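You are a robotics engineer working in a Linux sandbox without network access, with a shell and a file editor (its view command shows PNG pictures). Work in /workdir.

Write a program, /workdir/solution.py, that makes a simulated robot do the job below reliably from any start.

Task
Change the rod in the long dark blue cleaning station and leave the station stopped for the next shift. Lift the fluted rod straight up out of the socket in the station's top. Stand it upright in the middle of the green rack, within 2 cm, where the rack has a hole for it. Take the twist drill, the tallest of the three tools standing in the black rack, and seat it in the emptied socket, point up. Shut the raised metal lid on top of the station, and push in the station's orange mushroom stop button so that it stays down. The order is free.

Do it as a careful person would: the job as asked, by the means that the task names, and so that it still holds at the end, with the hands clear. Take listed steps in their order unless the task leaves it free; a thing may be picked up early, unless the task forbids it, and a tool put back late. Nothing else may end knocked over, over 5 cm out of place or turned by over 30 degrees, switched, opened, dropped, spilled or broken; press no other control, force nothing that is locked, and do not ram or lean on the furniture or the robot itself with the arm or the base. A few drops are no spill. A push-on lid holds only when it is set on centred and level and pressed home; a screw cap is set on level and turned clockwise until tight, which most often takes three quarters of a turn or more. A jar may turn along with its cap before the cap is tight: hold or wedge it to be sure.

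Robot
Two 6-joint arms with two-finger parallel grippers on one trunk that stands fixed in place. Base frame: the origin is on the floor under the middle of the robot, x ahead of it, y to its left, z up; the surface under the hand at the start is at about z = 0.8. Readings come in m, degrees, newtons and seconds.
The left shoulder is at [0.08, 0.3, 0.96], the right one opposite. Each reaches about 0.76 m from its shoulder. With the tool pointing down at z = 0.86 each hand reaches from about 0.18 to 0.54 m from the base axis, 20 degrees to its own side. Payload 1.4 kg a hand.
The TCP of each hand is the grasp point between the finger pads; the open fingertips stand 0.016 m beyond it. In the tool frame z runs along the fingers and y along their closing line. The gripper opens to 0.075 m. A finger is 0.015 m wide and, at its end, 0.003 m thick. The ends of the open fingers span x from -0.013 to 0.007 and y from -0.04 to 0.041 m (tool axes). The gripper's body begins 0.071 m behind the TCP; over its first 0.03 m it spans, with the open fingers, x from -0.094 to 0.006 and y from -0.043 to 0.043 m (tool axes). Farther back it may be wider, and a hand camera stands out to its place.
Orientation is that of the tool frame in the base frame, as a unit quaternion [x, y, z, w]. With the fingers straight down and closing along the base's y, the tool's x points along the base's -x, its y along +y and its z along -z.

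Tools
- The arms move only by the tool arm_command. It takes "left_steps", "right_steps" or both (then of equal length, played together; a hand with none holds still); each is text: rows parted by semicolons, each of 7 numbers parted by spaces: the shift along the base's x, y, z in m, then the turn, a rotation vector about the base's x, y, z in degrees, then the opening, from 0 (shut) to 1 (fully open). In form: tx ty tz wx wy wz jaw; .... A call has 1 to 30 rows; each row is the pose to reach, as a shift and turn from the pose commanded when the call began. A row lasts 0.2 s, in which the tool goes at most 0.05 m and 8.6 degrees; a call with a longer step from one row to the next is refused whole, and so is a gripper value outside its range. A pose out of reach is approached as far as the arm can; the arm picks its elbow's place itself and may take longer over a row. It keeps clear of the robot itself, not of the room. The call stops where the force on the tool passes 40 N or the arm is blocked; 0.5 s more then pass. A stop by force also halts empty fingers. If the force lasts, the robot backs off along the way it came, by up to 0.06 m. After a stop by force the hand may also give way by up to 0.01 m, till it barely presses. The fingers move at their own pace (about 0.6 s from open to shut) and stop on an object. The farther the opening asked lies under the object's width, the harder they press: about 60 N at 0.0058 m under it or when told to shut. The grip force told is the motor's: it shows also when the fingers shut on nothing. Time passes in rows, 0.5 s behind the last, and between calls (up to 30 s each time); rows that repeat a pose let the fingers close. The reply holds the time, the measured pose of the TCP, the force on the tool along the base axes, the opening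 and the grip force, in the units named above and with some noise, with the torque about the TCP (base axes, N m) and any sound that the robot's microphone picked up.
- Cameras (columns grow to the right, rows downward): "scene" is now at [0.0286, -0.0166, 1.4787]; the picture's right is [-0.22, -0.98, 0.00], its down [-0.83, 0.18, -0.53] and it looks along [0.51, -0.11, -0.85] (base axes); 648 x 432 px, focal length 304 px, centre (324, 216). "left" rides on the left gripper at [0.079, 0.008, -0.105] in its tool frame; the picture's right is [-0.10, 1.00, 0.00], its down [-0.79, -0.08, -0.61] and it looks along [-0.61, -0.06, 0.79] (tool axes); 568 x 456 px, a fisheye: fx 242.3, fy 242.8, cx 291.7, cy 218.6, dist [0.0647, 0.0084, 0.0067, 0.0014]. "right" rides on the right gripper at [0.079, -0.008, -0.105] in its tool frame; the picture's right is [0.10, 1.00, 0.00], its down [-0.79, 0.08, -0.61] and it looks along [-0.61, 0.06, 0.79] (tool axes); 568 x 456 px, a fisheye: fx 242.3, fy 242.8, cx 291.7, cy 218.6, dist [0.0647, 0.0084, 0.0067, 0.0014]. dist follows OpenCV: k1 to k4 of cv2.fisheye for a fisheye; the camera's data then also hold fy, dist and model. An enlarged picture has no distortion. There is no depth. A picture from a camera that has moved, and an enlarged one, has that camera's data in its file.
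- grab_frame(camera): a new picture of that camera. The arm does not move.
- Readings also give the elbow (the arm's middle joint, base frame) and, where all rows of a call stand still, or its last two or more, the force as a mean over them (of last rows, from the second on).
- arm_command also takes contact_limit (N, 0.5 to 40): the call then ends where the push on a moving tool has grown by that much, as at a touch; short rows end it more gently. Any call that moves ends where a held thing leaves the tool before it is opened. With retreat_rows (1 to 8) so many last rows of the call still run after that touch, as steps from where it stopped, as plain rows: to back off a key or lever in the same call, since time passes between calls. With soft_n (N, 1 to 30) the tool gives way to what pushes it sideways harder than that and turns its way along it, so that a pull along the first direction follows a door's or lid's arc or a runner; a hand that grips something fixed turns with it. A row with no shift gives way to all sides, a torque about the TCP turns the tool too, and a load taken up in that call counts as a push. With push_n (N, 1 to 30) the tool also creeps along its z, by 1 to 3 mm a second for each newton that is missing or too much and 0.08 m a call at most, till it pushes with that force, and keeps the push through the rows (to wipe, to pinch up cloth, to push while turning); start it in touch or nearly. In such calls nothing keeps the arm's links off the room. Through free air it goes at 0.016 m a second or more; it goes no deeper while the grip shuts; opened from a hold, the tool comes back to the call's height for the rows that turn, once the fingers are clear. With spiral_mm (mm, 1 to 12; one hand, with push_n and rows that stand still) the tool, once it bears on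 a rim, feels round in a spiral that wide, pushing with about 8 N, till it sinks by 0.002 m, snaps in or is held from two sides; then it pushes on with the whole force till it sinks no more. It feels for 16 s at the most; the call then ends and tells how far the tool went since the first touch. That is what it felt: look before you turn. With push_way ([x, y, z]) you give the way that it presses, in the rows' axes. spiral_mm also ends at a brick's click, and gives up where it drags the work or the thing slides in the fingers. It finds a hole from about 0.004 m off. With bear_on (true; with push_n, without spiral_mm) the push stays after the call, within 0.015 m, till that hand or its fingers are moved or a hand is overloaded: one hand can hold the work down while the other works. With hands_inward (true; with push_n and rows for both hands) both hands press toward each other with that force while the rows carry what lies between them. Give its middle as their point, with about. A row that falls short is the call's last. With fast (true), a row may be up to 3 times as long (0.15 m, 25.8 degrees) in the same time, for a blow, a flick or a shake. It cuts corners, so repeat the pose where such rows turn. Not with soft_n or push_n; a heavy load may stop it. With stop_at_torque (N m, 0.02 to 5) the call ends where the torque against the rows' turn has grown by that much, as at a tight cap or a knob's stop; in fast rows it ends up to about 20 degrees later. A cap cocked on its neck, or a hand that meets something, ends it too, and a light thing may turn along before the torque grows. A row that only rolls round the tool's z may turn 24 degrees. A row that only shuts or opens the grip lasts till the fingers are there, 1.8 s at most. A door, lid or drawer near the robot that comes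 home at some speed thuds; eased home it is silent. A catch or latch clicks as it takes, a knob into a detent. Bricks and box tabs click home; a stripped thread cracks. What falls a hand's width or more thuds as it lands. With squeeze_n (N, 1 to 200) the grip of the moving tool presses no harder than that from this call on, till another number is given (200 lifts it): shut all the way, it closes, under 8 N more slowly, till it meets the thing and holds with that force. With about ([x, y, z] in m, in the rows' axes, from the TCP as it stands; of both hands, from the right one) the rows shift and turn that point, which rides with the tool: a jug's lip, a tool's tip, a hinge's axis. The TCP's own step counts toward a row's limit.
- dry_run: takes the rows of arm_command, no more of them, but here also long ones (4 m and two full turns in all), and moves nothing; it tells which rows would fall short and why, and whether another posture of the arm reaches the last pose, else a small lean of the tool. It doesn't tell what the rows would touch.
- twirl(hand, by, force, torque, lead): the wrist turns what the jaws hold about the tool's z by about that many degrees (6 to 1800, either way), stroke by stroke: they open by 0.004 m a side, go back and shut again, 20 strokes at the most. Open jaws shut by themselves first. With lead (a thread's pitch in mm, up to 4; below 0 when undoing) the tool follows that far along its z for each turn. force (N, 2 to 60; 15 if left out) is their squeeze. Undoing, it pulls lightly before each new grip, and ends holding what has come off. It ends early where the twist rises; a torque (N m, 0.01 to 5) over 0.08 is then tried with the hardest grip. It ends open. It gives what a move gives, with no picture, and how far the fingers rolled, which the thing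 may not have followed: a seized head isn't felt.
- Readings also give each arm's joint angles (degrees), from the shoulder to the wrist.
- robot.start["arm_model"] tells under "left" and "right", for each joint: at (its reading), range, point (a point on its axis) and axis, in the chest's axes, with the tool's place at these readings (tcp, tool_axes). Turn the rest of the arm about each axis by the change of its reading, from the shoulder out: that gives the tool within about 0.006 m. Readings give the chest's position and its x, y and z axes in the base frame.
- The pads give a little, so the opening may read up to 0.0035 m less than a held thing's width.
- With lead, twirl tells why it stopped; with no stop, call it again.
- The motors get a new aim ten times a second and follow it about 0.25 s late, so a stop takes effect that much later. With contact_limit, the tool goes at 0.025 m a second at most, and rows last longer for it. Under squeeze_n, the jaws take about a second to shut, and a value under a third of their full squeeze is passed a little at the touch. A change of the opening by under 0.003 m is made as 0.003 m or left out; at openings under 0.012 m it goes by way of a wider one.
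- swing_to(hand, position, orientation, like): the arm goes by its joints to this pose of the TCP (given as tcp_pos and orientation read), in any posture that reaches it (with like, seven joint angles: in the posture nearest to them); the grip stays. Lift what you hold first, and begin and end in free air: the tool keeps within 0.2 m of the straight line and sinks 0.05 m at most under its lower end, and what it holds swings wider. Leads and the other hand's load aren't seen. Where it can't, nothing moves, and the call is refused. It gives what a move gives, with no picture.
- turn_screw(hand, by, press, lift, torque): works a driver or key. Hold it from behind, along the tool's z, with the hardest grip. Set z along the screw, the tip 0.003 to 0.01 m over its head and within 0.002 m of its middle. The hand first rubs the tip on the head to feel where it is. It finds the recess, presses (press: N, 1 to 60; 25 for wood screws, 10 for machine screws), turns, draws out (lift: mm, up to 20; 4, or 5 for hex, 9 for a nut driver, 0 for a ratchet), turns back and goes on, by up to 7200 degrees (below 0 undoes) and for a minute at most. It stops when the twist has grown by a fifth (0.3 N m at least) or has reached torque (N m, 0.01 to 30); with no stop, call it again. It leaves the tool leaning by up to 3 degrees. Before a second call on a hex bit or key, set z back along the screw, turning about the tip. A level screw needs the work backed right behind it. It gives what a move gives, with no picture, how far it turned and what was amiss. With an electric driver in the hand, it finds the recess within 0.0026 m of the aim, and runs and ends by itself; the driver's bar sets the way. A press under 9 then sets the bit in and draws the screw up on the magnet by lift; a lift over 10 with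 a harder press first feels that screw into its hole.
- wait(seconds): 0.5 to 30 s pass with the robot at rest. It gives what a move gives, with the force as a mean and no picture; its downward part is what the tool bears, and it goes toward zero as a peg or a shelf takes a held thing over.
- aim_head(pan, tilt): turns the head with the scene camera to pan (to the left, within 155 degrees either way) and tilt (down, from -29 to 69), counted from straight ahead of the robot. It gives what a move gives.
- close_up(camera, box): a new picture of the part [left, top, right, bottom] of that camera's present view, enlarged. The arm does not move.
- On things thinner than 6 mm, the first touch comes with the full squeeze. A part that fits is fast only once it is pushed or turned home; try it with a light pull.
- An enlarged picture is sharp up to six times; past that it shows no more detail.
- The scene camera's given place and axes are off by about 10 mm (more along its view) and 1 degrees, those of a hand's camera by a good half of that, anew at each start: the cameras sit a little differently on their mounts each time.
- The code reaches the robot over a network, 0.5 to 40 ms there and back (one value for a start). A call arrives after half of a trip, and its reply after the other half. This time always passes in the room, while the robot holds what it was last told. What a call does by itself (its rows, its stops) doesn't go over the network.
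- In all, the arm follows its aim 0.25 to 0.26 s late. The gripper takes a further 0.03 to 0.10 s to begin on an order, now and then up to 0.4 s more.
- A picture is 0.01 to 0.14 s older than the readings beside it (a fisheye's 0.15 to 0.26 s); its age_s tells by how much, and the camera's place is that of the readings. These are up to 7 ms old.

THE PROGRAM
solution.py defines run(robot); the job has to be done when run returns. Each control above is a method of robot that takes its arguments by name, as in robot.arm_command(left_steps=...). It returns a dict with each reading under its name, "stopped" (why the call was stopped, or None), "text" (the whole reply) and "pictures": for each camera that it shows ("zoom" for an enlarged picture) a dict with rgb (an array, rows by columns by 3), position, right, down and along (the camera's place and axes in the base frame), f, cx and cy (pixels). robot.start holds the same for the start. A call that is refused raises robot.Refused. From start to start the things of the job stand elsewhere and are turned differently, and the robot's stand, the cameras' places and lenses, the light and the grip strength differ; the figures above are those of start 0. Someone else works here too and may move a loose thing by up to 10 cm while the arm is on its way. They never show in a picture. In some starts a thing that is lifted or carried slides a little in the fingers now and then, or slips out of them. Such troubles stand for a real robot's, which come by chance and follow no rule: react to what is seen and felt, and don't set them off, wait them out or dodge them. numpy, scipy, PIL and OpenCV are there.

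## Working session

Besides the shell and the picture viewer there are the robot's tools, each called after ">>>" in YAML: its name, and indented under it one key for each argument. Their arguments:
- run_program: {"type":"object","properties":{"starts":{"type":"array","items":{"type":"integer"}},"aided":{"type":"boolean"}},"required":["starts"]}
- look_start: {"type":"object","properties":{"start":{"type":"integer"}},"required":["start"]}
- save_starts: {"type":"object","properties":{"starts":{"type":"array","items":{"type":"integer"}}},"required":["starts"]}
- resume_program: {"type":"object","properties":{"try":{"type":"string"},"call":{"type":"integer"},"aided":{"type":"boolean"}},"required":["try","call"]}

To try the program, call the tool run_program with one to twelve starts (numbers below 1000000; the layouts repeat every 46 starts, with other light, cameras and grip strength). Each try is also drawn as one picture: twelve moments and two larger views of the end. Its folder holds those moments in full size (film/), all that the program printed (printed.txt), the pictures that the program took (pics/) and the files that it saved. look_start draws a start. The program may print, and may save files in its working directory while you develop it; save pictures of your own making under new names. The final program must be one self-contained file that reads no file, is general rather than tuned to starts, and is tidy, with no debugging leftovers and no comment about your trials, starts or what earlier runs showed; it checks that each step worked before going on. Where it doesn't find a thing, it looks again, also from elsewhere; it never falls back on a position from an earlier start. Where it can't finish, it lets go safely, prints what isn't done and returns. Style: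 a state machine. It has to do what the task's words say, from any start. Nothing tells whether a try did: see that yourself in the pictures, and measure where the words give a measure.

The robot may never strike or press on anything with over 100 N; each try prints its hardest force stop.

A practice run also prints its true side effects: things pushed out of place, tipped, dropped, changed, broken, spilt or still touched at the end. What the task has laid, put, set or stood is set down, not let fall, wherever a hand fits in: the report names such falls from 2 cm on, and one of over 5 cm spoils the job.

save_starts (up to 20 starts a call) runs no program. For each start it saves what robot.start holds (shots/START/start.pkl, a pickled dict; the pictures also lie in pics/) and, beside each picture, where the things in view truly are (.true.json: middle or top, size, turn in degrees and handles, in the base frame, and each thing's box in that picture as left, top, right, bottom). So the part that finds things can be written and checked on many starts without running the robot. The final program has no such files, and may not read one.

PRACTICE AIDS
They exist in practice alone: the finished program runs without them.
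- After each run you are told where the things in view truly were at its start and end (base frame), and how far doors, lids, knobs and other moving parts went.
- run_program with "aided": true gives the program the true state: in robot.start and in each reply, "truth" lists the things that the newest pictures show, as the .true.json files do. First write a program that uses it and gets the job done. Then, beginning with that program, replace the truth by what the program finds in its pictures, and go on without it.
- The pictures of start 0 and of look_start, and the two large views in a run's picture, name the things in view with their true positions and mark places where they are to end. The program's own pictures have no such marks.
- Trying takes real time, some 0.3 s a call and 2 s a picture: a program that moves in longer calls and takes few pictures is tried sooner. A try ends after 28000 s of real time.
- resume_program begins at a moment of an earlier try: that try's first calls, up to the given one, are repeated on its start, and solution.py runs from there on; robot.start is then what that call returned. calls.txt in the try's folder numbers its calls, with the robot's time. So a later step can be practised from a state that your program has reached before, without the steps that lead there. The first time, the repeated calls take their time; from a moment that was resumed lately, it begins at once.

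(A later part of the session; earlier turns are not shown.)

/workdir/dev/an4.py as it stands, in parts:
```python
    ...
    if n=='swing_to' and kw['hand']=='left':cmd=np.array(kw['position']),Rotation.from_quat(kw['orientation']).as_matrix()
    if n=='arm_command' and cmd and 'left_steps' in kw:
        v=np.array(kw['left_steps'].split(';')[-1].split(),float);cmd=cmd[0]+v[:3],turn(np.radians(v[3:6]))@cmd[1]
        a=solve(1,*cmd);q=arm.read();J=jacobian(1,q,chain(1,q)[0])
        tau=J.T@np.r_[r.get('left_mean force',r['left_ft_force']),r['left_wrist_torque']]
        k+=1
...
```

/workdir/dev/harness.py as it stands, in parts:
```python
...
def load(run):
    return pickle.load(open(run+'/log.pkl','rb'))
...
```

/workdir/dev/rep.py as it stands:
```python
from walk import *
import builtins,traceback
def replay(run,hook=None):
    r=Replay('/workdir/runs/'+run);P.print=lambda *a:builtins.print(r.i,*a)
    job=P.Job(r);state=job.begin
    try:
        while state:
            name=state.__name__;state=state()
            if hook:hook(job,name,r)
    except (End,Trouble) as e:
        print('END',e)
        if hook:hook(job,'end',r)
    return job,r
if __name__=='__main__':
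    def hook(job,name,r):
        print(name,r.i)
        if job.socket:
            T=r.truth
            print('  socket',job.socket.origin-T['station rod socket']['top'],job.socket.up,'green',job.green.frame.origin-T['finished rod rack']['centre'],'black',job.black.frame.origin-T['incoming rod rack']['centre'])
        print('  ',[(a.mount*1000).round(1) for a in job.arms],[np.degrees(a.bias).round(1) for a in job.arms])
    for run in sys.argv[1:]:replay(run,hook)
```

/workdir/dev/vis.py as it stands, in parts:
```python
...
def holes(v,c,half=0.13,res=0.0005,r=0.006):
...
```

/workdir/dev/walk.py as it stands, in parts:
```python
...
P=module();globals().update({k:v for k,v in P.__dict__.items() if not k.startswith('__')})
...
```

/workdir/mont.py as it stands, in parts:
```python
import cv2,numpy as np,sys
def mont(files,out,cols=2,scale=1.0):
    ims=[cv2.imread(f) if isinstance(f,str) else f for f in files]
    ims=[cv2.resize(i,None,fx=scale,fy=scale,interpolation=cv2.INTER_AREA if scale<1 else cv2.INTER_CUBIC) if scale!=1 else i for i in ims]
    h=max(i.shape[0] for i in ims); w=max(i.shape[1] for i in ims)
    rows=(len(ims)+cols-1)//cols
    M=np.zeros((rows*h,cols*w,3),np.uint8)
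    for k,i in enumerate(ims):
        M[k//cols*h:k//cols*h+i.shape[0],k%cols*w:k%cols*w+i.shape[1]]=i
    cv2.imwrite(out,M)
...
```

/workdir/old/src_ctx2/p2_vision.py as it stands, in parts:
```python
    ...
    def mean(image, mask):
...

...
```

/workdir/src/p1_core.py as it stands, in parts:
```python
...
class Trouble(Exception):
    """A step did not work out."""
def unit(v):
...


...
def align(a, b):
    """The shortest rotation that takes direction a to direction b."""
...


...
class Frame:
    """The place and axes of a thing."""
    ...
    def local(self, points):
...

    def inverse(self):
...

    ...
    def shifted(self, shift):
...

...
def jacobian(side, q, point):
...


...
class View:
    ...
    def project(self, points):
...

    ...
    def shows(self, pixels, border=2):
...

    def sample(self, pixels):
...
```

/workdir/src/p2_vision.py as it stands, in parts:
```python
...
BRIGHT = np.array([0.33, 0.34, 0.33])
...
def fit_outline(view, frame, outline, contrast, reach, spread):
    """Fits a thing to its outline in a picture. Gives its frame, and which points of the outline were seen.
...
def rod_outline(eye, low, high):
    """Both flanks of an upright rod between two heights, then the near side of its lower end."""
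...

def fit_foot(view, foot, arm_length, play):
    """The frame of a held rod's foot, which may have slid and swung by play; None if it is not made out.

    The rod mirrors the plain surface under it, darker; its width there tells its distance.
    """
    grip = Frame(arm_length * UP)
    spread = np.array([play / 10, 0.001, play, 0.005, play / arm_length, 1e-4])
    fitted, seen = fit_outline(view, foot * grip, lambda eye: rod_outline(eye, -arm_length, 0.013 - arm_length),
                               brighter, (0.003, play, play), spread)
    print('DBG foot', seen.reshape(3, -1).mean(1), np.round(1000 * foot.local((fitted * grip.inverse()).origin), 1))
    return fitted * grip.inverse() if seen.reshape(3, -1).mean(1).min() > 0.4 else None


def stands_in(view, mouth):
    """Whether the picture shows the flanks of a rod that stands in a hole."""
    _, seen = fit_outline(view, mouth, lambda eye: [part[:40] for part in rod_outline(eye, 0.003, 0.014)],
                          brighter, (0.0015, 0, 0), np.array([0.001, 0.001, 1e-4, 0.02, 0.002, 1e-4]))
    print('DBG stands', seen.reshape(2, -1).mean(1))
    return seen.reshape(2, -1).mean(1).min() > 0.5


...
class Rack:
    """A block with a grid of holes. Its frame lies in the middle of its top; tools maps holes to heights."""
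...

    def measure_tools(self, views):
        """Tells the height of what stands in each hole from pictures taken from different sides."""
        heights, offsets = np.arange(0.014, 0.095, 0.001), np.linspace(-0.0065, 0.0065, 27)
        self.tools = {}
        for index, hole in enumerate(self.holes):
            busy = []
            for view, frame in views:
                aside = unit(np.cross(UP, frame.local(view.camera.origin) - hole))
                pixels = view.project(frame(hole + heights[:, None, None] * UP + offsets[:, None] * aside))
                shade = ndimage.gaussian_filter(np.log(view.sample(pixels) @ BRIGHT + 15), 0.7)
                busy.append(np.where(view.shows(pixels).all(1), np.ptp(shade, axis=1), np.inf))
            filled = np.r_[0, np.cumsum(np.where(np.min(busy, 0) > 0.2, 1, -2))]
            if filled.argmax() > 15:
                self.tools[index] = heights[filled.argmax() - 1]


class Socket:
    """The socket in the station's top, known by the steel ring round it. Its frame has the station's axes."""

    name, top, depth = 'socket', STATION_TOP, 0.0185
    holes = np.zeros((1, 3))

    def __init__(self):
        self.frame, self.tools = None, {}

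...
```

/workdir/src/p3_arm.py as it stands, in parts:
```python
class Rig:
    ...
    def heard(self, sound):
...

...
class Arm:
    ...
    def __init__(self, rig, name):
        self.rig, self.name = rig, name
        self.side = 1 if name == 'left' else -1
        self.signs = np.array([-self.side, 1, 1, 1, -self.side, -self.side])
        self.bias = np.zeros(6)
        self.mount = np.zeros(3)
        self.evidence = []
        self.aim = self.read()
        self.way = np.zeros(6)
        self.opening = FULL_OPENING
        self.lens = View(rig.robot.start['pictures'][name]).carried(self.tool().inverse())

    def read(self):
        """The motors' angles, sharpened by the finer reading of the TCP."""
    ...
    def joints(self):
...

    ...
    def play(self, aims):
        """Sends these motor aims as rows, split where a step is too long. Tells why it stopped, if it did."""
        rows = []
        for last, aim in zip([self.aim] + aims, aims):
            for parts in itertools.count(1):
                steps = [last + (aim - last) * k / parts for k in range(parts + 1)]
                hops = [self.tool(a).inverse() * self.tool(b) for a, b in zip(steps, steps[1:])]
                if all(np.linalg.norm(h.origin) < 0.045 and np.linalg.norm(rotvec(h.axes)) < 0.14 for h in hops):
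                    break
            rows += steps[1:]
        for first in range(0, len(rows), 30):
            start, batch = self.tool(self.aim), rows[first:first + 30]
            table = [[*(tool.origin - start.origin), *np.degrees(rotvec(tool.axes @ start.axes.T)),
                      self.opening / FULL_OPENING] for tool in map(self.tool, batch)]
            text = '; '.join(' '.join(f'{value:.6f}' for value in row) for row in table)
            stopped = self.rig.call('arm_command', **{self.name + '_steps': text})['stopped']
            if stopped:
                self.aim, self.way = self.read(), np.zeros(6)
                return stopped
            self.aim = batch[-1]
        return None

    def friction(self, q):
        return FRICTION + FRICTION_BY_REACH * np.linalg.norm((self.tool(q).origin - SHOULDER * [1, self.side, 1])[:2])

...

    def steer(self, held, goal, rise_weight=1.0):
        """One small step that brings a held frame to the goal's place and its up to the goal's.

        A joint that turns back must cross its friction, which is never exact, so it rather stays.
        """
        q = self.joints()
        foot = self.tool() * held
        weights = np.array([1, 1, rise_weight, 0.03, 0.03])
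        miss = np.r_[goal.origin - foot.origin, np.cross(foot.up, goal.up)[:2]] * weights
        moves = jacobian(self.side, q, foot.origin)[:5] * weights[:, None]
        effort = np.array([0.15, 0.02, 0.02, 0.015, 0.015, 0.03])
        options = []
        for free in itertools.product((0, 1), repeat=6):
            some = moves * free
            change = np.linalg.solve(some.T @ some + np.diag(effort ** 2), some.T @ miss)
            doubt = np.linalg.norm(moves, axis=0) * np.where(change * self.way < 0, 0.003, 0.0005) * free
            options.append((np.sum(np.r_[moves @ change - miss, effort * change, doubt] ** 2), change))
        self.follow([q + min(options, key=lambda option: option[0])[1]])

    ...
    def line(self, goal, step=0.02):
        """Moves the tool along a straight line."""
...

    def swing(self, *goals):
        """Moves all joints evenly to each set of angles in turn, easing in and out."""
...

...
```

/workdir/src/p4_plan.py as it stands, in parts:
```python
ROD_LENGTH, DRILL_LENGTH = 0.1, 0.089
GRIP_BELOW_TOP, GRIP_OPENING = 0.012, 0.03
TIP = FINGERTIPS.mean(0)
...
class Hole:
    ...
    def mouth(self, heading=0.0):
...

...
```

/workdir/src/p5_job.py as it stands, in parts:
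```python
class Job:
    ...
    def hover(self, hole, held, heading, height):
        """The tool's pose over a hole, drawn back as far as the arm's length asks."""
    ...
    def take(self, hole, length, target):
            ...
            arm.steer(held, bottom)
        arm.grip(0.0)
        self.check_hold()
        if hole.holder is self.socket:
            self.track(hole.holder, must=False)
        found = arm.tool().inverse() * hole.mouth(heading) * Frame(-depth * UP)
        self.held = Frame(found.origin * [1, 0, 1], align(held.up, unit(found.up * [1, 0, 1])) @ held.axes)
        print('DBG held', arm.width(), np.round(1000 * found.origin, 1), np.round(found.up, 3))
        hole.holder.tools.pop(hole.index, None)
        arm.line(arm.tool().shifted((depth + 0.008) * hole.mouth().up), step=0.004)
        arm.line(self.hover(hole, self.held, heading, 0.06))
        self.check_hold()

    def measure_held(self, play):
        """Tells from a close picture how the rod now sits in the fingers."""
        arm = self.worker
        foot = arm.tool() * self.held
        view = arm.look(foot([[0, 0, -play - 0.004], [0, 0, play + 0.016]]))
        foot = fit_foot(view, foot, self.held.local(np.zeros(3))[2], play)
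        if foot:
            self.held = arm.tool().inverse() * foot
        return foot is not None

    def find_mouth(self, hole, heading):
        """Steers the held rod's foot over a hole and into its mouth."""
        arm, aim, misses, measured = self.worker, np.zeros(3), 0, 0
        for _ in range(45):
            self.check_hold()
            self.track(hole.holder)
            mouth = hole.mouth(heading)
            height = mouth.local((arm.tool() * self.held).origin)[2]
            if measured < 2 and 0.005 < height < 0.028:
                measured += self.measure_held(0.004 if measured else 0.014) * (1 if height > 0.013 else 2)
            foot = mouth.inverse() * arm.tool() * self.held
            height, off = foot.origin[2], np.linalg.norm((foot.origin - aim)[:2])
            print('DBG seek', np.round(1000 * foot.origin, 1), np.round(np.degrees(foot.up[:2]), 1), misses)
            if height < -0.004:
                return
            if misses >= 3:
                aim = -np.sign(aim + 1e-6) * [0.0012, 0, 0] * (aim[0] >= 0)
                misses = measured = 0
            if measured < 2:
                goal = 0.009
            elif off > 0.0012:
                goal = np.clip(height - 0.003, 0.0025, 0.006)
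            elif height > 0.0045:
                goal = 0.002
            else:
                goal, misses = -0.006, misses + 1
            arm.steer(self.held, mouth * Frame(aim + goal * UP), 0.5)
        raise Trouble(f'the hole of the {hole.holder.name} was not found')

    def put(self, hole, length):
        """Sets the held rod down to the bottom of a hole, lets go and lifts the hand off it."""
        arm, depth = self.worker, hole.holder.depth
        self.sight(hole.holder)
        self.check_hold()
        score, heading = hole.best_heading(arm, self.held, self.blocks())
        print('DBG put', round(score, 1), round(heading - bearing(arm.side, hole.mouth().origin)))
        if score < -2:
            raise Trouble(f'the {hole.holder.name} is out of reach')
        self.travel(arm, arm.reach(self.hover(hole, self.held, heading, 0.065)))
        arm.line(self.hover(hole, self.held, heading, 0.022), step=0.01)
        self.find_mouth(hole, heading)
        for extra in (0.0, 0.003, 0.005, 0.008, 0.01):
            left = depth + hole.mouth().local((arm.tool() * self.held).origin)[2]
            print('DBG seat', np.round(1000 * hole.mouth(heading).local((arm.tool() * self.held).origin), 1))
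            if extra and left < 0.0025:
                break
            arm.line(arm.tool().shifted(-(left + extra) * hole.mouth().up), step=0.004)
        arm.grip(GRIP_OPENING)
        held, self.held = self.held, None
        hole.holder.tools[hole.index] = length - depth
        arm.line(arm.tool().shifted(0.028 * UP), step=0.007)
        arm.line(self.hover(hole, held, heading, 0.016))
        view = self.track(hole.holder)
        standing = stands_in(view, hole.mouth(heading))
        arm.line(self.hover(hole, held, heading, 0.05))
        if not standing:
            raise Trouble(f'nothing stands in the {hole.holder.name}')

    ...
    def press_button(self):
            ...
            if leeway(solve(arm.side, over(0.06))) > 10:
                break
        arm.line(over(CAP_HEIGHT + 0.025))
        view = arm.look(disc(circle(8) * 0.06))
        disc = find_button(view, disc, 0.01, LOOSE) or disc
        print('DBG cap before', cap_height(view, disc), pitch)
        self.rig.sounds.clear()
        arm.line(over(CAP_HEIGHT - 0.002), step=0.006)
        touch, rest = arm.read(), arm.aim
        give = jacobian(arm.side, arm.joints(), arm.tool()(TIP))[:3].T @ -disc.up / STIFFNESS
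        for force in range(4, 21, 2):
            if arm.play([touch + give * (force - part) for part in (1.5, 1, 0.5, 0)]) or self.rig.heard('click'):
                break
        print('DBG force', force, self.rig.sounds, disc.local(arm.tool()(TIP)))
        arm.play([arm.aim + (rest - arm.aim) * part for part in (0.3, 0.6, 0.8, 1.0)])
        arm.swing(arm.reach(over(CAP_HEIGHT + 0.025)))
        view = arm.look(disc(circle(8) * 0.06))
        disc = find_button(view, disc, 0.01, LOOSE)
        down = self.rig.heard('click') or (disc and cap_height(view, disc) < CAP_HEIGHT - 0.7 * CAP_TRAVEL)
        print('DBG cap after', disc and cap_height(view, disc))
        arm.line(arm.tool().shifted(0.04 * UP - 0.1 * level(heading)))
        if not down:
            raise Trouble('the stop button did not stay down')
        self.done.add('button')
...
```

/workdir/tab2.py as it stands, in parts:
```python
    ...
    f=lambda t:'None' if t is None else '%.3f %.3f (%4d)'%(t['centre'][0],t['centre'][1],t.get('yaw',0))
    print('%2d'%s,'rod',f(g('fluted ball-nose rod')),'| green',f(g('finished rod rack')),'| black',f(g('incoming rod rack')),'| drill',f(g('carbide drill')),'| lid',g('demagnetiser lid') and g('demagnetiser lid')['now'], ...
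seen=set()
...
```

View /workdir/runs/017_start1/film.png

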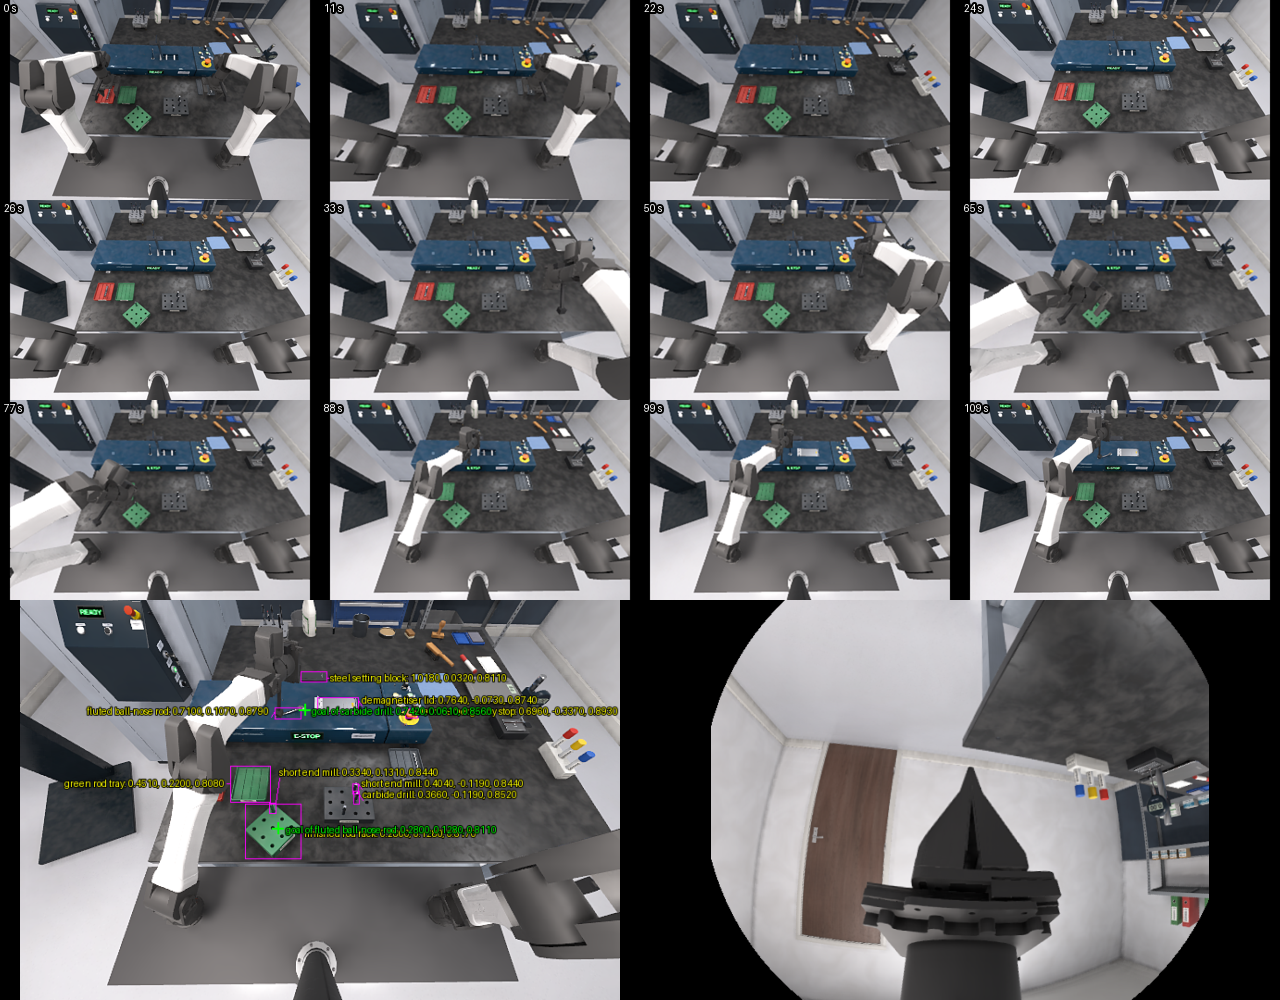

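```bash
cd /workdir/dev; python3 - <<'E'
from walk import *
st,log=load('/workdir/runs/017_start1')
for i,(n,kw,r) in enumerate(log):
    if i+1>=73:
        t=r.get('truth') or []
        t=t['things'] if isinstance(t,dict) else t
        print(i+1,n,r.get('clock'),r.get('stopped'),r.get('left_tcp_pos'),r.get('left_ft_force'),r.get('left_grip_width'),r.get('left_finger_force'),[(x['centre'],x['tilt']) for x in t if 'ball' in x['name']],[l for l in r['text'].splitlines() if l.startswith('heard')])
        if i+1>=77:print('   ',kw['left_steps'].replace('0.000000','0'))
E
cd ..; ls runs/017_start1/film | head -20; python3 mont.py pics/m.png 2 1 $(ls runs/017_start1/pics/*zoom.png | tail -2)
```

```text
73 arm_command 102.5 None [0.7527, 0.0636, 0.9385] [-0.3, -0.7, 1.4] 0.0299 0.1 [([0.742, 0.061, 0.906], 0)] []
74 close_up None None None None None None [([0.742, 0.061, 0.906], 0)] []
75 arm_command 104.5 None [0.7527, 0.0632, 0.9385] [0.1, -0.6, 3.0] 0.0087 58.3 [([0.742, 0.06, 0.906], 1)] []
76 close_up None None None None None None [([0.742, 0.06, 0.906], 1)] []
77 arm_command 106.8 None [0.7524, 0.0631, 0.9472] [-4.5, 0.7, -2.2] 0.0085 59.4 [([0.742, 0.06, 0.914], 1)] []
    0.000459 -0.000152 0.008164 0.000009 0.000028 -0 0; 0.000491 -0.000162 0.011948 0.000018 0.000055 0 0; 0.000524 -0.000173 0.015733 0.000027 0.000083 0 0; 0.000557 -0.000184 0.019518 0.000036 0.000110 0 0; 0.000581 -0.000192 0.022728 0.014544 0.043989 -0 0; 0.000623 -0.000206 0.027088 0.000055 0.000165 -0 0; 0.000658 -0.000218 0.031014 -0.003494 -0.010567 -0 0; 0.000658 -0.000218 0.031014 -0.003494 -0.010567 -0 0
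78 arm_command 108.6 stopped in row 5 (left hand): the held thing left the tool; the commanded pose is now the measured one [0.7451, 0.0672, 1.0152] [2.6, -1.6, 0.6] 0.0 45.3 [([0.71, 0.107, 0.879], 90)] []
    -0.002168 0.001920 0.017355 -0.620767 -0.172012 0.765371 0; -0.004594 0.003112 0.034719 -0.898768 -0.475038 1.006523 0; -0.007007 0.004308 0.052088 -1.176762 -0.778080 1.248201 0; -0.009406 0.005506 0.069462 -1.454747 -1.081145 1.490410 0; -0.009406 0.005506 0.069462 -1.454747 -1.081145 1.490410 0
00_0s.png
01_11s.png
02_22s.png
03_24s.png
04_26s.png
05_33s.png
06_50s.png
07_65s.png
08_77s.png
09_88s.png
10_99s.png
11_109s.png
```

View /workdir/pics/m.png

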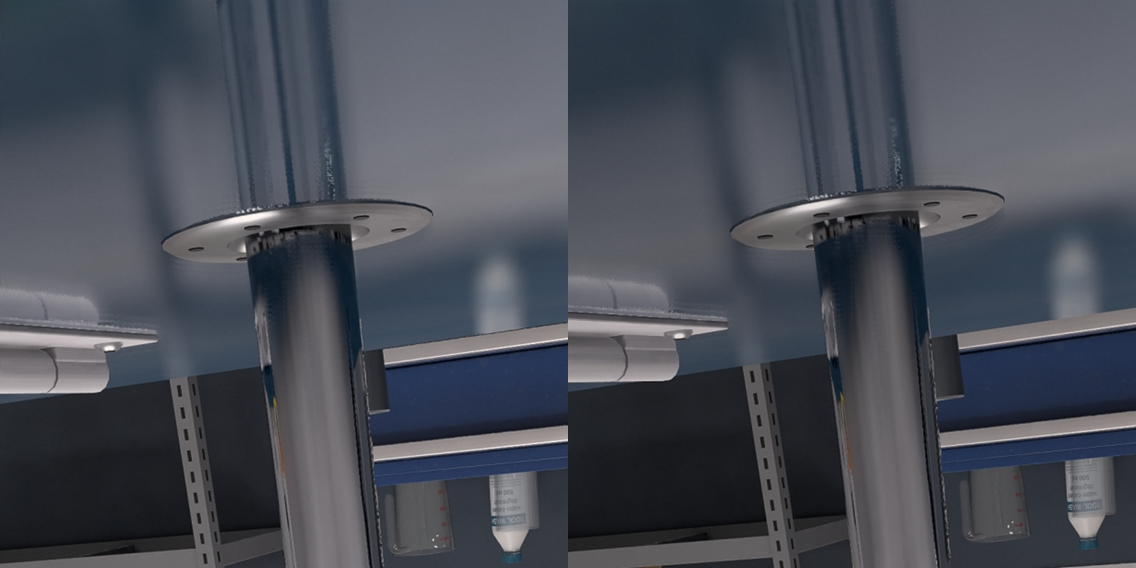

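```bash
cd /workdir/dev; cat > an12.py <<'E'
from rep import *
S=[]
orig=P.Rack.measure_tools
def mt(self,views):
    orig(self,views)
    if not self.green:S.append((self,list(views),dict(self.tools)))
P.Rack.measure_tools=mt
for run in sys.argv[1:]:replay(run)
ims=[]
heights, offsets = np.arange(0.0, 0.095, 0.00033)[::-1], np.linspace(-0.012, 0.012, 73)
for rack,views,tools in S:
    for k in tools:
        for view,frame in views:
            hole=rack.holes[k];aside = unit(np.cross(UP, frame.local(view.camera.origin) - hole))
            im=np.ascontiguousarray((255*(view.sample(view.project(frame(hole + heights[:, None, None] * UP + offsets[:, None] * aside)))/255)**.7)[...,::-1].astype(np.uint8))
            for z in(0.046,0.063):cv2.line(im,(0,int((0.095-z)/0.00033)),(10,int((0.095-z)/0.00033)),(0,0,255),1)
            ims.append(im)
mont(ims,'/workdir/pics/m.png',12,1.6)
E
python3 an12.py 017_start1 017_start8 | grep -v DBG
```

```text
END the left arm was stopped: stopped in row 5 (left hand): the held thing left the tool; the commanded pose is now the measured one
END nothing stands in the green rack
```

View /workdir/pics/m.png

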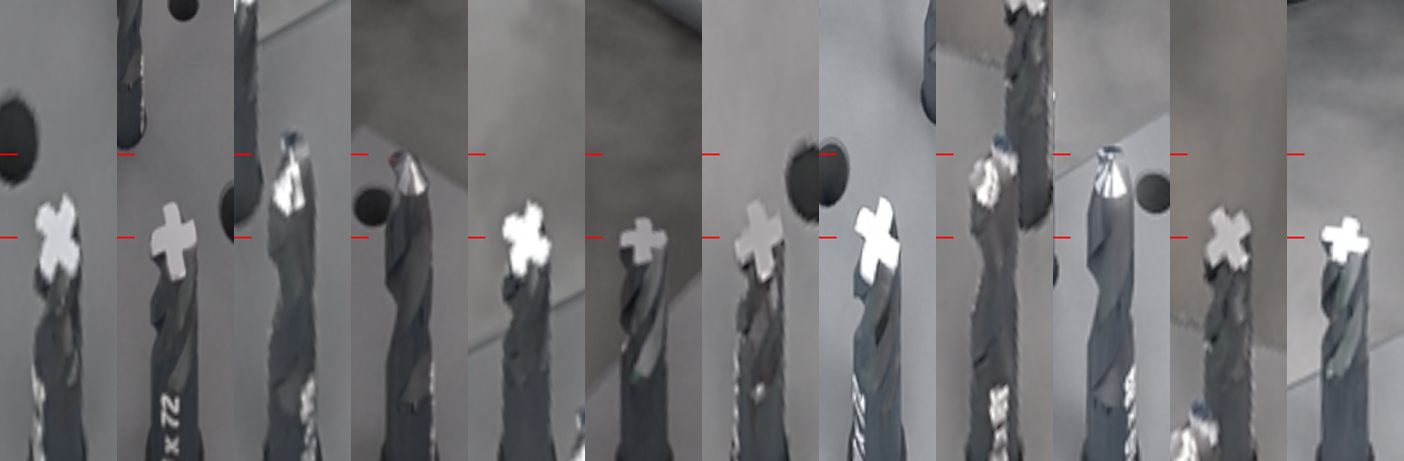

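```bash
cd /workdir; python3 - <<'E'
p='src/p2_vision.py';s=open(p).read()
a=s.index('    def measure_tools(');b=s.index('class Socket')
s=s[:a]+'''    def measure_tools(self, views):
        """Tells the height of what stands in each hole from pictures taken from different sides.

        A tool breaks up the plain ground over its hole in each of them, and ends in a tip that glints.
        """
        heights, offsets = np.arange(0.014, 0.095, 0.001), np.linspace(-0.0065, 0.0065, 27)
        self.tools = {}
        for index, hole in enumerate(self.holes):
            busy, glint = [], []
            for view, frame in views:
                aside = unit(np.cross(UP, frame.local(view.camera.origin) - hole))
                pixels = view.project(frame(hole + heights[:, None, None] * UP + offsets[:, None] * aside))
                shade = ndimage.gaussian_filter(np.log(view.sample(pixels) @ BRIGHT + 15), 0.7)
                core = ndimage.uniform_filter1d(shade[:, 8:-8].mean(1), 5)
                shown = view.shows(pixels).all(1)
                busy.append(np.where(shown, np.ptp(shade, axis=1), np.inf))
                glint.append(np.where(shown, core - np.roll(core, 11), np.inf))
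            filled = np.cumsum(np.where(np.min(busy, 0) > 0.2, 1, -2)).argmax()
            if filled > 18:
                self.tools[index] = heights[18 + np.min(glint, 0)[18:filled + 1].argmax()] + 0.003


'''+s[b:]
a=s.index('def fit_foot(');b=s.index('def stands_in')
s=s[:a]+'''def fit_foot(view, foot, play):
    """Where a held rod's foot is, which may have slid and swung by play; None if it is not made out.

    The rod mirrors the plain surface under it, darker; its width there tells its distance.
    """
    fitted, seen = fit_outline(view, foot, lambda eye: rod_outline(eye, 0.0, 0.013), brighter,
                               (0.003, play, play), np.array([play, 0.003, play, 0.002, 1e-5, 1e-5]))
    print('DBG foot', seen.reshape(3, -1).mean(1), np.round(1000 * foot.local(fitted.origin), 1))
    return fitted.origin if seen.reshape(3, -1).mean(1).min() > 0.4 else None


'''+s[b:]
open(p,'w').write(s)

p='src/p3_arm.py';s=open(p).read()
a=s.index('    def friction(');b=s.index('    def steer(')
s=s[:a]+'''    def lead(self, q):
        """How far the motors' aim must lie ahead of the joints, for their friction and for the load."""
        tool = self.tool(q)
        reach = np.linalg.norm((tool.origin - SHOULDER * [1, self.side, 1])[:2])
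        give = jacobian(self.side, q, tool(self.bearer))[2] / STIFFNESS
        return self.way * (FRICTION + FRICTION_BY_REACH * reach) + self.load * give

    def follow(self, path, afresh=False):
        """Takes the joints along a path.

        What the motors now lag beyond their lead is kept up on short moves, and dropped if the move starts afresh.
        """
        at, aims = self.joints(), []
        lag = 0 if afresh else np.clip(self.aim - self.read() - self.lead(at), -0.035, 0.035)
        for q in path:
            moving = np.abs(q - at) > 0.001
            self.way = np.where(moving, np.sign(q - at), self.way)
            at = np.where(moving, q, at)
            aims.append(np.clip(at - self.bias + lag + self.lead(at), JOINT_LOW, JOINT_HIGH))
        stopped = self.play(aims + aims[-1:])
        if stopped:
            raise Trouble(f'the {self.name} arm was stopped: {stopped}')

    def bear(self, load, bearer=np.zeros(3), rows=3):
        """Makes a point of the tool bear so many newtons, or press down if under zero. Tells of a stop."""
        before = self.lead(self.joints())
        self.load, self.bearer = load, bearer
        change = self.lead(self.joints()) - before
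        return self.play([self.aim + change * k / rows for k in range(1, rows + 1)])

'''+s[b:]
s=s.replace("""        self.way = np.zeros(6)
        self.opening""","""        self.way = np.zeros(6)
        self.load, self.bearer = 0.0, np.zeros(3)
        self.opening""")
s=s.replace("self.aim, self.way = self.read(), np.zeros(6)\n                return","self.aim, self.way, self.load = self.read(), np.zeros(6), 0.0\n                return")
open(p,'w').write(s)

p='src/p4_plan.py';s=open(p).read()
s=s.replace("ROD_LENGTH, DRILL_LENGTH = 0.1, 0.089","ROD_LENGTH, DRILL_LENGTH, ROD_WEIGHT = 0.1, 0.089, 1.0")
open(p,'w').write(s)

p='src/p5_job.py';s=open(p).read()
s=s.replace("""        touch, rest = arm.read(), arm.aim
        give = jacobian(arm.side, arm.joints(), arm.tool()(TIP))[:3].T @ -disc.up / STIFFNESS
        for force in range(4, 21, 2):
            if arm.play([touch + give * (force - part) for part in (1.5, 1, 0.5, 0)]) or self.rig.heard('click'):
                break
""","""        for force in range(4, 21, 2):
            if arm.bear(-force, TIP, rows=4) or self.rig.heard('click'):
                break
""").replace("""        arm.play([arm.aim + (rest - arm.aim) * part for part in (0.3, 0.6, 0.8, 1.0)])
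""","""        arm.bear(0.0, rows=4)
""")
s=s.replace("""        hole.holder.tools.pop(hole.index, None)
        arm.line(arm.tool().shifted((depth + 0.008) * hole.mouth().up), step=0.004)
        arm.line(self.hover(hole, self.held, heading, 0.06))
""","""        hole.holder.tools.pop(hole.index, None)
        arm.bear(ROD_WEIGHT)
        for _ in range(6):
            height = hole.mouth().local((arm.tool() * self.held).origin)[2]
            print('DBG lift', np.round(1000 * hole.mouth(heading).local((arm.tool() * self.held).origin), 1))
            if height > 0.003:
                break
            arm.line(arm.tool().shifted(min(0.008 - height, 0.012) * hole.mouth().up), step=0.004)
        arm.line(self.hover(hole, self.held, heading, 0.06))
""")
s=s.replace("""        foot = fit_foot(view, foot, self.held.local(np.zeros(3))[2], play)
        if foot:
            self.held = arm.tool().inverse() * foot
        return foot is not None
""","""        place = fit_foot(view, foot, play)
        if place is not None:
            grip = foot(self.held.local(np.zeros(3))[2] * UP)
            self.held = arm.tool().inverse() * Frame(place, align(foot.up, unit(grip - place)) @ foot.axes)
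        return place is not None
""")
s=s.replace("arm, aim, misses, measured = self.worker, np.zeros(3), 0, 0","arm, misses, measured = self.worker, 0, 0\n        aim = np.array([-0.0004, 0, 0])")
s=s.replace("aim = -np.sign(aim + 1e-6) * [0.0012, 0, 0] * (aim[0] >= 0)","aim = np.array([-0.002 if aim[0] > -0.001 else 0.0005, 0, 0])")
s=s.replace("goal, misses = -0.006, misses + 1","goal, misses = min(height - 0.004, -0.003), misses + (height < 0.001)")
s=s.replace("""        for extra in (0.0, 0.003, 0.005, 0.008, 0.01):
            left = depth + hole.mouth().local((arm.tool() * self.held).origin)[2]
            print('DBG seat', np.round(1000 * hole.mouth(heading).local((arm.tool() * self.held).origin), 1))
            if extra and left < 0.0025:
                break
            arm.line(arm.tool().shifted(-(left + extra) * hole.mouth().up), step=0.004)
        arm.grip(GRIP_OPENING)
""","""        stalls, before = 0, np.inf
        while True:
            left = depth + hole.mouth().local((arm.tool() * self.held).origin)[2]
            stalls, before = stalls + (left > before - 0.0015), left
            print('DBG seat', np.round(1000 * hole.mouth(heading).local((arm.tool() * self.held).origin), 1))
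            if left < 0.002 or stalls > 1:
                break
            arm.line(arm.tool().shifted(-min(left, 0.005) * hole.mouth().up), step=0.004)
        arm.bear(-2.0)
        print('DBG pushed', np.round(1000 * hole.mouth(heading).local((arm.tool() * self.held).origin), 1))
        arm.bear(0.0)
        arm.grip(GRIP_OPENING)
""")
s=s.replace("""        arm.line(arm.tool().shifted(0.028 * UP), step=0.007)
""","""        arm.swing(arm.reach(arm.tool().shifted(0.02 * UP)))
""")
open(p,'w').write(s)
E
cat > dev/show.sh <<'E'
#!/bin/bash
# show.sh run-glob pattern
for d in /workdir/runs/$1; do echo "== $(basename $d)"; grep -v "^ \|Traceback" $d/dbg.txt | sed 's/DBG //' | grep -E "$2" | cut -c1-${3:-130}; done
E
chmod +x dev/show.sh; cd dev; python3 an12.py 017_start1 017_start8 | grep tools
```

```text
48 DBG tools black rack {2: 0.048, 5: 0.06, 9: 0.048}
51 DBG tools green rack {8: 0.048}
49 DBG tools black rack {2: 0.048, 5: 0.062, 9: 0.05}
52 DBG tools green rack {8: 0.049}
```

>>> run_program:
  starts: [1,8,2,12]
  aided: true

```text
start 1: the program ran to its end; ended at 198 s after 186 calls; force stops 0; side effects: drill is still touched; picture: runs/018_start1/film.png
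truly, at the start (base frame, m): fluted ball-nose rod middle [0.742, 0.061, 0.906], turned 0.0 degrees; finished rod rack middle [0.28, 0.128, 0.817], turned 49.0 degrees; carbide drill middle [0.366, -0.119, 0.852], turned 141.0 degrees; station rod socket top [0.742, 0.061, 0.856], turned 0.0 degrees; demagnetiser lid middle [0.764, 0.01, 0.946], turned to 105.0 degrees (shut 0.0, open 105.0); station emergency stop middle [0.696, -0.337, 0.899], slid to 0.0 (shut 0.0, open 0.006); thick end mill middle [0.451, 0.348, 0.81], turned -90.0 degrees; red rod tray middle [0.451, 0.36, 0.808], turned 0.0 degrees; green rod tray middle [0.451, 0.22, 0.808], turned 0.0 degrees; grey rod tray middle [0.535, -0.32, 0.808], turned 0.0 degrees; carbide rod blank middle [0.535, -0.358, 0.809], turned -90.0 degrees; short end mill middle [0.334, 0.131, 0.844], turned 49.0 degrees; short end mill middle [0.404, -0.119, 0.844], turned -125.0 degrees; incoming rod rack middle [0.366, -0.1, 0.817], turned 0.0 degrees; short end mill middle [0.328, -0.081, 0.844], turned 47.0 degrees
truly, at the end (base frame, m): fluted ball-nose rod middle [0.279, 0.128, 0.858], turned -45.0 degrees; finished rod rack middle [0.28, 0.128, 0.817], turned 49.0 degrees; carbide drill middle [0.639, 0.123, 1.002], turned -177.0 degrees; station rod socket top [0.742, 0.061, 0.856], turned 0.0 degrees; demagnetiser lid middle [0.764, -0.073, 0.874], turned to -0.0 degrees (shut 0.0, open 105.0); station emergency stop middle [0.696, -0.337, 0.893], slid to 0.006 (shut 0.0, open 0.006); green rod tray middle [0.451, 0.22, 0.808], turned 0.0 degrees; short end mill middle [0.334, 0.132, 0.844], turned 49.0 degrees; thick end mill middle [0.451, 0.348, 0.81], turned -90.0 degrees; short end mill middle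 [0.404, -0.119, 0.844], turned -125.0 degrees; red rod tray middle [0.451, 0.36, 0.808], turned 0.0 degrees; incoming rod rack middle [0.366, -0.1, 0.817], turned 0.0 degrees; short end mill middle [0.328, -0.081, 0.844], turned 47.0 degrees; steel setting block middle [1.018, 0.032, 0.811], turned 0.0 degrees
truly, parts that move: demagnetiser lid turns from 0 (shut) to 105 (open) degrees: 105 at the start, -0 to 105 on the way, -0 at the end; station emergency stop slides from 0 (shut) to 6 (open) mm: 0 at the start, 0 to 6 on the way, 6 at the end; station power selector turns from 0 (shut) to 60 (open) degrees: 60 at the start, 60 to 60 on the way, 60 at the end; stop button slides from 0 (shut) to 4 (open) mm: -0 at the start, -0 to -0 on the way, -0 at the end; blow button slides from 0 (shut) to 4 (open) mm: -0 at the start, -0 to -0 on the way, -0 at the end; reset button slides from 0 (shut) to 4 (open) mm: -0 at the start, -0 to -0 on the way, -0 at the end; demag button slides from 0 (shut) to 4 (open) mm: -0 at the start, -0 to -0 on the way, -0 at the end
EXC Trouble('the socket is out of reach')

start 8: the program ran to its end; ended at 199 s after 160 calls; force stops 0; side effects: none; picture: runs/018_start8/film.png
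truly, at the start (base frame, m): fluted ball-nose rod middle [0.742, 0.311, 0.906], turned 0.0 degrees; finished rod rack middle [0.453, 0.308, 0.817], turned 91.0 degrees; carbide drill middle [0.403, 0.131, 0.852], turned 141.0 degrees; station rod socket top [0.742, 0.311, 0.856], turned 0.0 degrees; demagnetiser lid middle [0.764, 0.26, 0.946], turned to 105.0 degrees (shut 0.0, open 105.0); station emergency stop middle [0.696, -0.087, 0.899], slid to 0.0 (shut 0.0, open 0.006); short end mill middle [0.49, 0.347, 0.844], turned 91.0 degrees; short end mill middle [0.365, 0.169, 0.844], turned 47.0 degrees; incoming rod rack middle [0.403, 0.15, 0.817], turned 0.0 degrees; short end mill middle [0.441, 0.131, 0.844], turned -125.0 degrees; green rod tray middle [0.488, 0.47, 0.808], turned 0.0 degrees; carbide rod blank middle [0.535, -0.108, 0.809], turned -90.0 degrees; grey rod tray middle [0.535, -0.07, 0.808], turned 0.0 degrees; thick end mill middle [0.488, 0.598, 0.81], turned -90.0 degrees; tube cap middle [0.5, -0.615, 0.901], turned 0.0 degrees; red rod tray middle [0.488, 0.61, 0.808], turned 0.0 degrees
truly, at the end (base frame, m): fluted ball-nose rod middle [0.452, 0.308, 0.858], turned 0.0 degrees; finished rod rack middle [0.453, 0.308, 0.817], turned 91.0 degrees; carbide drill middle [0.742, 0.311, 0.901], turned 162.0 degrees; station rod socket top [0.742, 0.311, 0.856], turned 0.0 degrees; demagnetiser lid middle [0.764, 0.177, 0.874], turned to -0.0 degrees (shut 0.0, open 105.0); station emergency stop middle [0.696, -0.087, 0.893], slid to 0.006 (shut 0.0, open 0.006); tube cap middle [0.5, -0.615, 0.901], turned 0.0 degrees; packing tube middle [0.5, -0.615, 0.85], turned 0.0 degrees; thick end mill middle [0.488, 0.598, 0.81], turned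 -90.0 degrees; red rod tray middle [0.488, 0.61, 0.808], turned 0.0 degrees
truly, parts that move: demagnetiser lid turns from 0 (shut) to 105 (open) degrees: 105 at the start, -0 to 105 on the way, -0 at the end; station emergency stop slides from 0 (shut) to 6 (open) mm: 0 at the start, 0 to 6 on the way, 6 at the end; gauge lifting lever slides from 0 (shut) to 22 (open) mm: -0 at the start, -0 to -0 on the way, -0 at the end; blow button slides from 0 (shut) to 4 (open) mm: -0 at the start, -0 to -0 on the way, -0 at the end; stop button slides from 0 (shut) to 4 (open) mm: -0 at the start, -0 to -0 on the way, -0 at the end; demag button slides from 0 (shut) to 4 (open) mm: -0 at the start, -0 to -0 on the way, -0 at the end; reset button slides from 0 (shut) to 4 (open) mm: -0 at the start, -0 to -0 on the way, -0 at the end; station power selector turns from 0 (shut) to 60 (open) degrees: 60 at the start, 60 to 60 on the way, 60 at the end

start 2: the program ran to its end; ended at 97 s after 65 calls; force stops 0; side effects: none; picture: runs/018_start2/film.png
truly, at the start (base frame, m): fluted ball-nose rod middle [0.742, 0.061, 0.906], turned 0.0 degrees; finished rod rack middle [0.308, 0.12, 0.817], turned 165.0 degrees; carbide drill middle [0.408, -0.119, 0.852], turned 141.0 degrees; station rod socket top [0.742, 0.061, 0.856], turned 0.0 degrees; demagnetiser lid middle [0.764, 0.01, 0.946], turned to 105.0 degrees (shut 0.0, open 105.0); station emergency stop middle [0.696, -0.337, 0.899], slid to 0.0 (shut 0.0, open 0.006); thick end mill middle [0.493, 0.348, 0.81], turned -90.0 degrees; red rod tray middle [0.493, 0.36, 0.808], turned 0.0 degrees; green rod tray middle [0.493, 0.22, 0.808], turned 0.0 degrees; grey rod tray middle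 [0.535, -0.32, 0.808], turned 0.0 degrees; carbide rod blank middle [0.535, -0.358, 0.809], turned -90.0 degrees; short end mill middle [0.281, 0.167, 0.844], turned 165.0 degrees; short end mill middle [0.446, -0.119, 0.844], turned -125.0 degrees; incoming rod rack middle [0.408, -0.1, 0.817], turned 0.0 degrees; short end mill middle [0.37, -0.081, 0.844], turned 47.0 degrees
truly, at the end (base frame, m): fluted ball-nose rod middle [0.742, 0.061, 0.906], turned 0.0 degrees; finished rod rack middle [0.308, 0.12, 0.817], turned 165.0 degrees; carbide drill middle [0.408, -0.119, 0.852], turned 141.0 degrees; station rod socket top [0.742, 0.061, 0.856], turned 0.0 degrees; demagnetiser lid middle [0.764, -0.073, 0.874], turned to -0.0 degrees (shut 0.0, open 105.0); station emergency stop middle [0.696, -0.337, 0.893], slid to 0.006 (shut 0.0, open 0.006); steel setting block middle [1.018, 0.032, 0.811], turned 0.0 degrees; green rod tray middle [0.493, 0.22, 0.808], turned 0.0 degrees; short end mill middle [0.446, -0.119, 0.844], turned -125.0 degrees; incoming rod rack middle [0.408, -0.1, 0.817], turned 0.0 degrees; station power selector middle [0.862, -0.35, 0.895], turned to 60.0 degrees (shut 0.0, open 60.0); thick end mill middle [0.493, 0.348, 0.81], turned -90.0 degrees; short end mill middle [0.37, -0.081, 0.844], turned 47.0 degrees; red rod tray middle [0.493, 0.36, 0.808], turned 0.0 degrees
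truly, parts that move: demagnetiser lid turns from 0 (shut) to 105 (open) degrees: 105 at the start, -0 to 105 on the way, -0 at the end; station emergency stop slides from 0 (shut) to 6 (open) mm: 0 at the start, 0 to 6 on the way, 6 at the end; station power selector turns from 0 (shut) to 60 (open) degrees: 60 at the start, 60 to 60 on the way, 60 at the end; stop button slides from 0 (shut) to 4 (open) mm: -0 at the start, -0 to -0 on the way, -0 at the end; blow button slides from 0 (shut) to 4 (open) mm: -0 at the start, -0 to -0 on the way, -0 at the end; reset button slides from 0 (shut) to 4 (open) mm: -0 at the start, -0 to -0 on the way, -0 at the end; demag button slides from 0 (shut) to 4 (open) mm: -0 at the start, -0 to -0 on the way, -0 at the end
EXC Trouble('the socket was lost from view')

start 12: the program ran to its end; ended at 152 s after 217 calls; force stops 1, the hardest at 40 N; side effects: task rod is still touched; picture: runs/018_start12/film.png
truly, at the start (base frame, m): fluted ball-nose rod middle [0.742, -0.139, 0.906], turned 0.0 degrees; finished rod rack middle [0.274, -0.101, 0.817], turned 97.0 degrees; carbide drill middle [0.371, -0.313, 0.852], turned 143.0 degrees; station rod socket top [0.742, -0.139, 0.856], turned 0.0 degrees; demagnetiser lid middle [0.764, -0.19, 0.946], turned to 105.0 degrees (shut 0.0, open 105.0); station emergency stop middle [0.696, -0.537, 0.899], slid to 0.0 (shut 0.0, open 0.006); short end mill middle [0.409, -0.312, 0.844], turned -124.0 degrees; incoming rod rack middle [0.37, -0.294, 0.817], turned 2.0 degrees; short end mill middle [0.332, -0.277, 0.844], turned 49.0 degrees; red rod tray middle [0.455, 0.16, 0.808], turned 0.0 degrees; thick end mill middle [0.455, 0.148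, 0.81], turned -90.0 degrees; grey rod tray middle [0.535, -0.52, 0.808], turned 0.0 degrees; short end mill middle [0.307, -0.059, 0.844], turned 97.0 degrees; green rod tray middle [0.455, 0.02, 0.808], turned 0.0 degrees; carbide rod blank middle [0.535, -0.558, 0.809], turned -90.0 degrees
truly, at the end (base frame, m): fluted ball-nose rod middle [0.276, -0.099, 0.89], turned 65.0 degrees; finished rod rack middle [0.274, -0.101, 0.817], turned 97.0 degrees; station rod socket top [0.742, -0.139, 0.856], turned 0.0 degrees; demagnetiser lid middle [0.764, -0.273, 0.874], turned to -0.0 degrees (shut 0.0, open 105.0); station emergency stop middle [0.696, -0.537, 0.893], slid to 0.006 (shut 0.0, open 0.006); short end mill middle [0.307, -0.059, 0.844], turned 97.0 degrees; incoming rod rack middle [0.37, -0.294, 0.817], turned 2.0 degrees; green rod tray middle [0.455, 0.02, 0.808], turned 0.0 degrees; thick end mill middle [0.455, 0.148, 0.81], turned -90.0 degrees; red rod tray middle [0.455, 0.16, 0.808], turned 0.0 degrees
truly, parts that move: demagnetiser lid turns from 0 (shut) to 105 (open) degrees: 105 at the start, -0 to 105 on the way, -0 at the end; station emergency stop slides from 0 (shut) to 6 (open) mm: 0 at the start, 0 to 6 on the way, 6 at the end; station power selector turns from 0 (shut) to 60 (open) degrees: 60 at the start, 60 to 60 on the way, 60 at the end; stop button slides from 0 (shut) to 4 (open) mm: -0 at the start, -0 to -0 on the way, -0 at the end; blow button slides from 0 (shut) to 4 (open) mm: -0 at the start, -0 to -0 on the way, -0 at the end; reset button slides from 0 (shut) to 4 (open) mm: -0 at the start, -0 to -0 on the way, -0 at the end; demag button slides from 0 (shut) to 4 (open) mm: -0 at the start, -0 to -0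 on the way, -0 at the end; gauge lifting lever slides from 0 (shut) to 22 (open) mm: -0 at the start, -0 to -0 on the way, -0 at the end
EXC Trouble('the hole of the green rack was not found')
```

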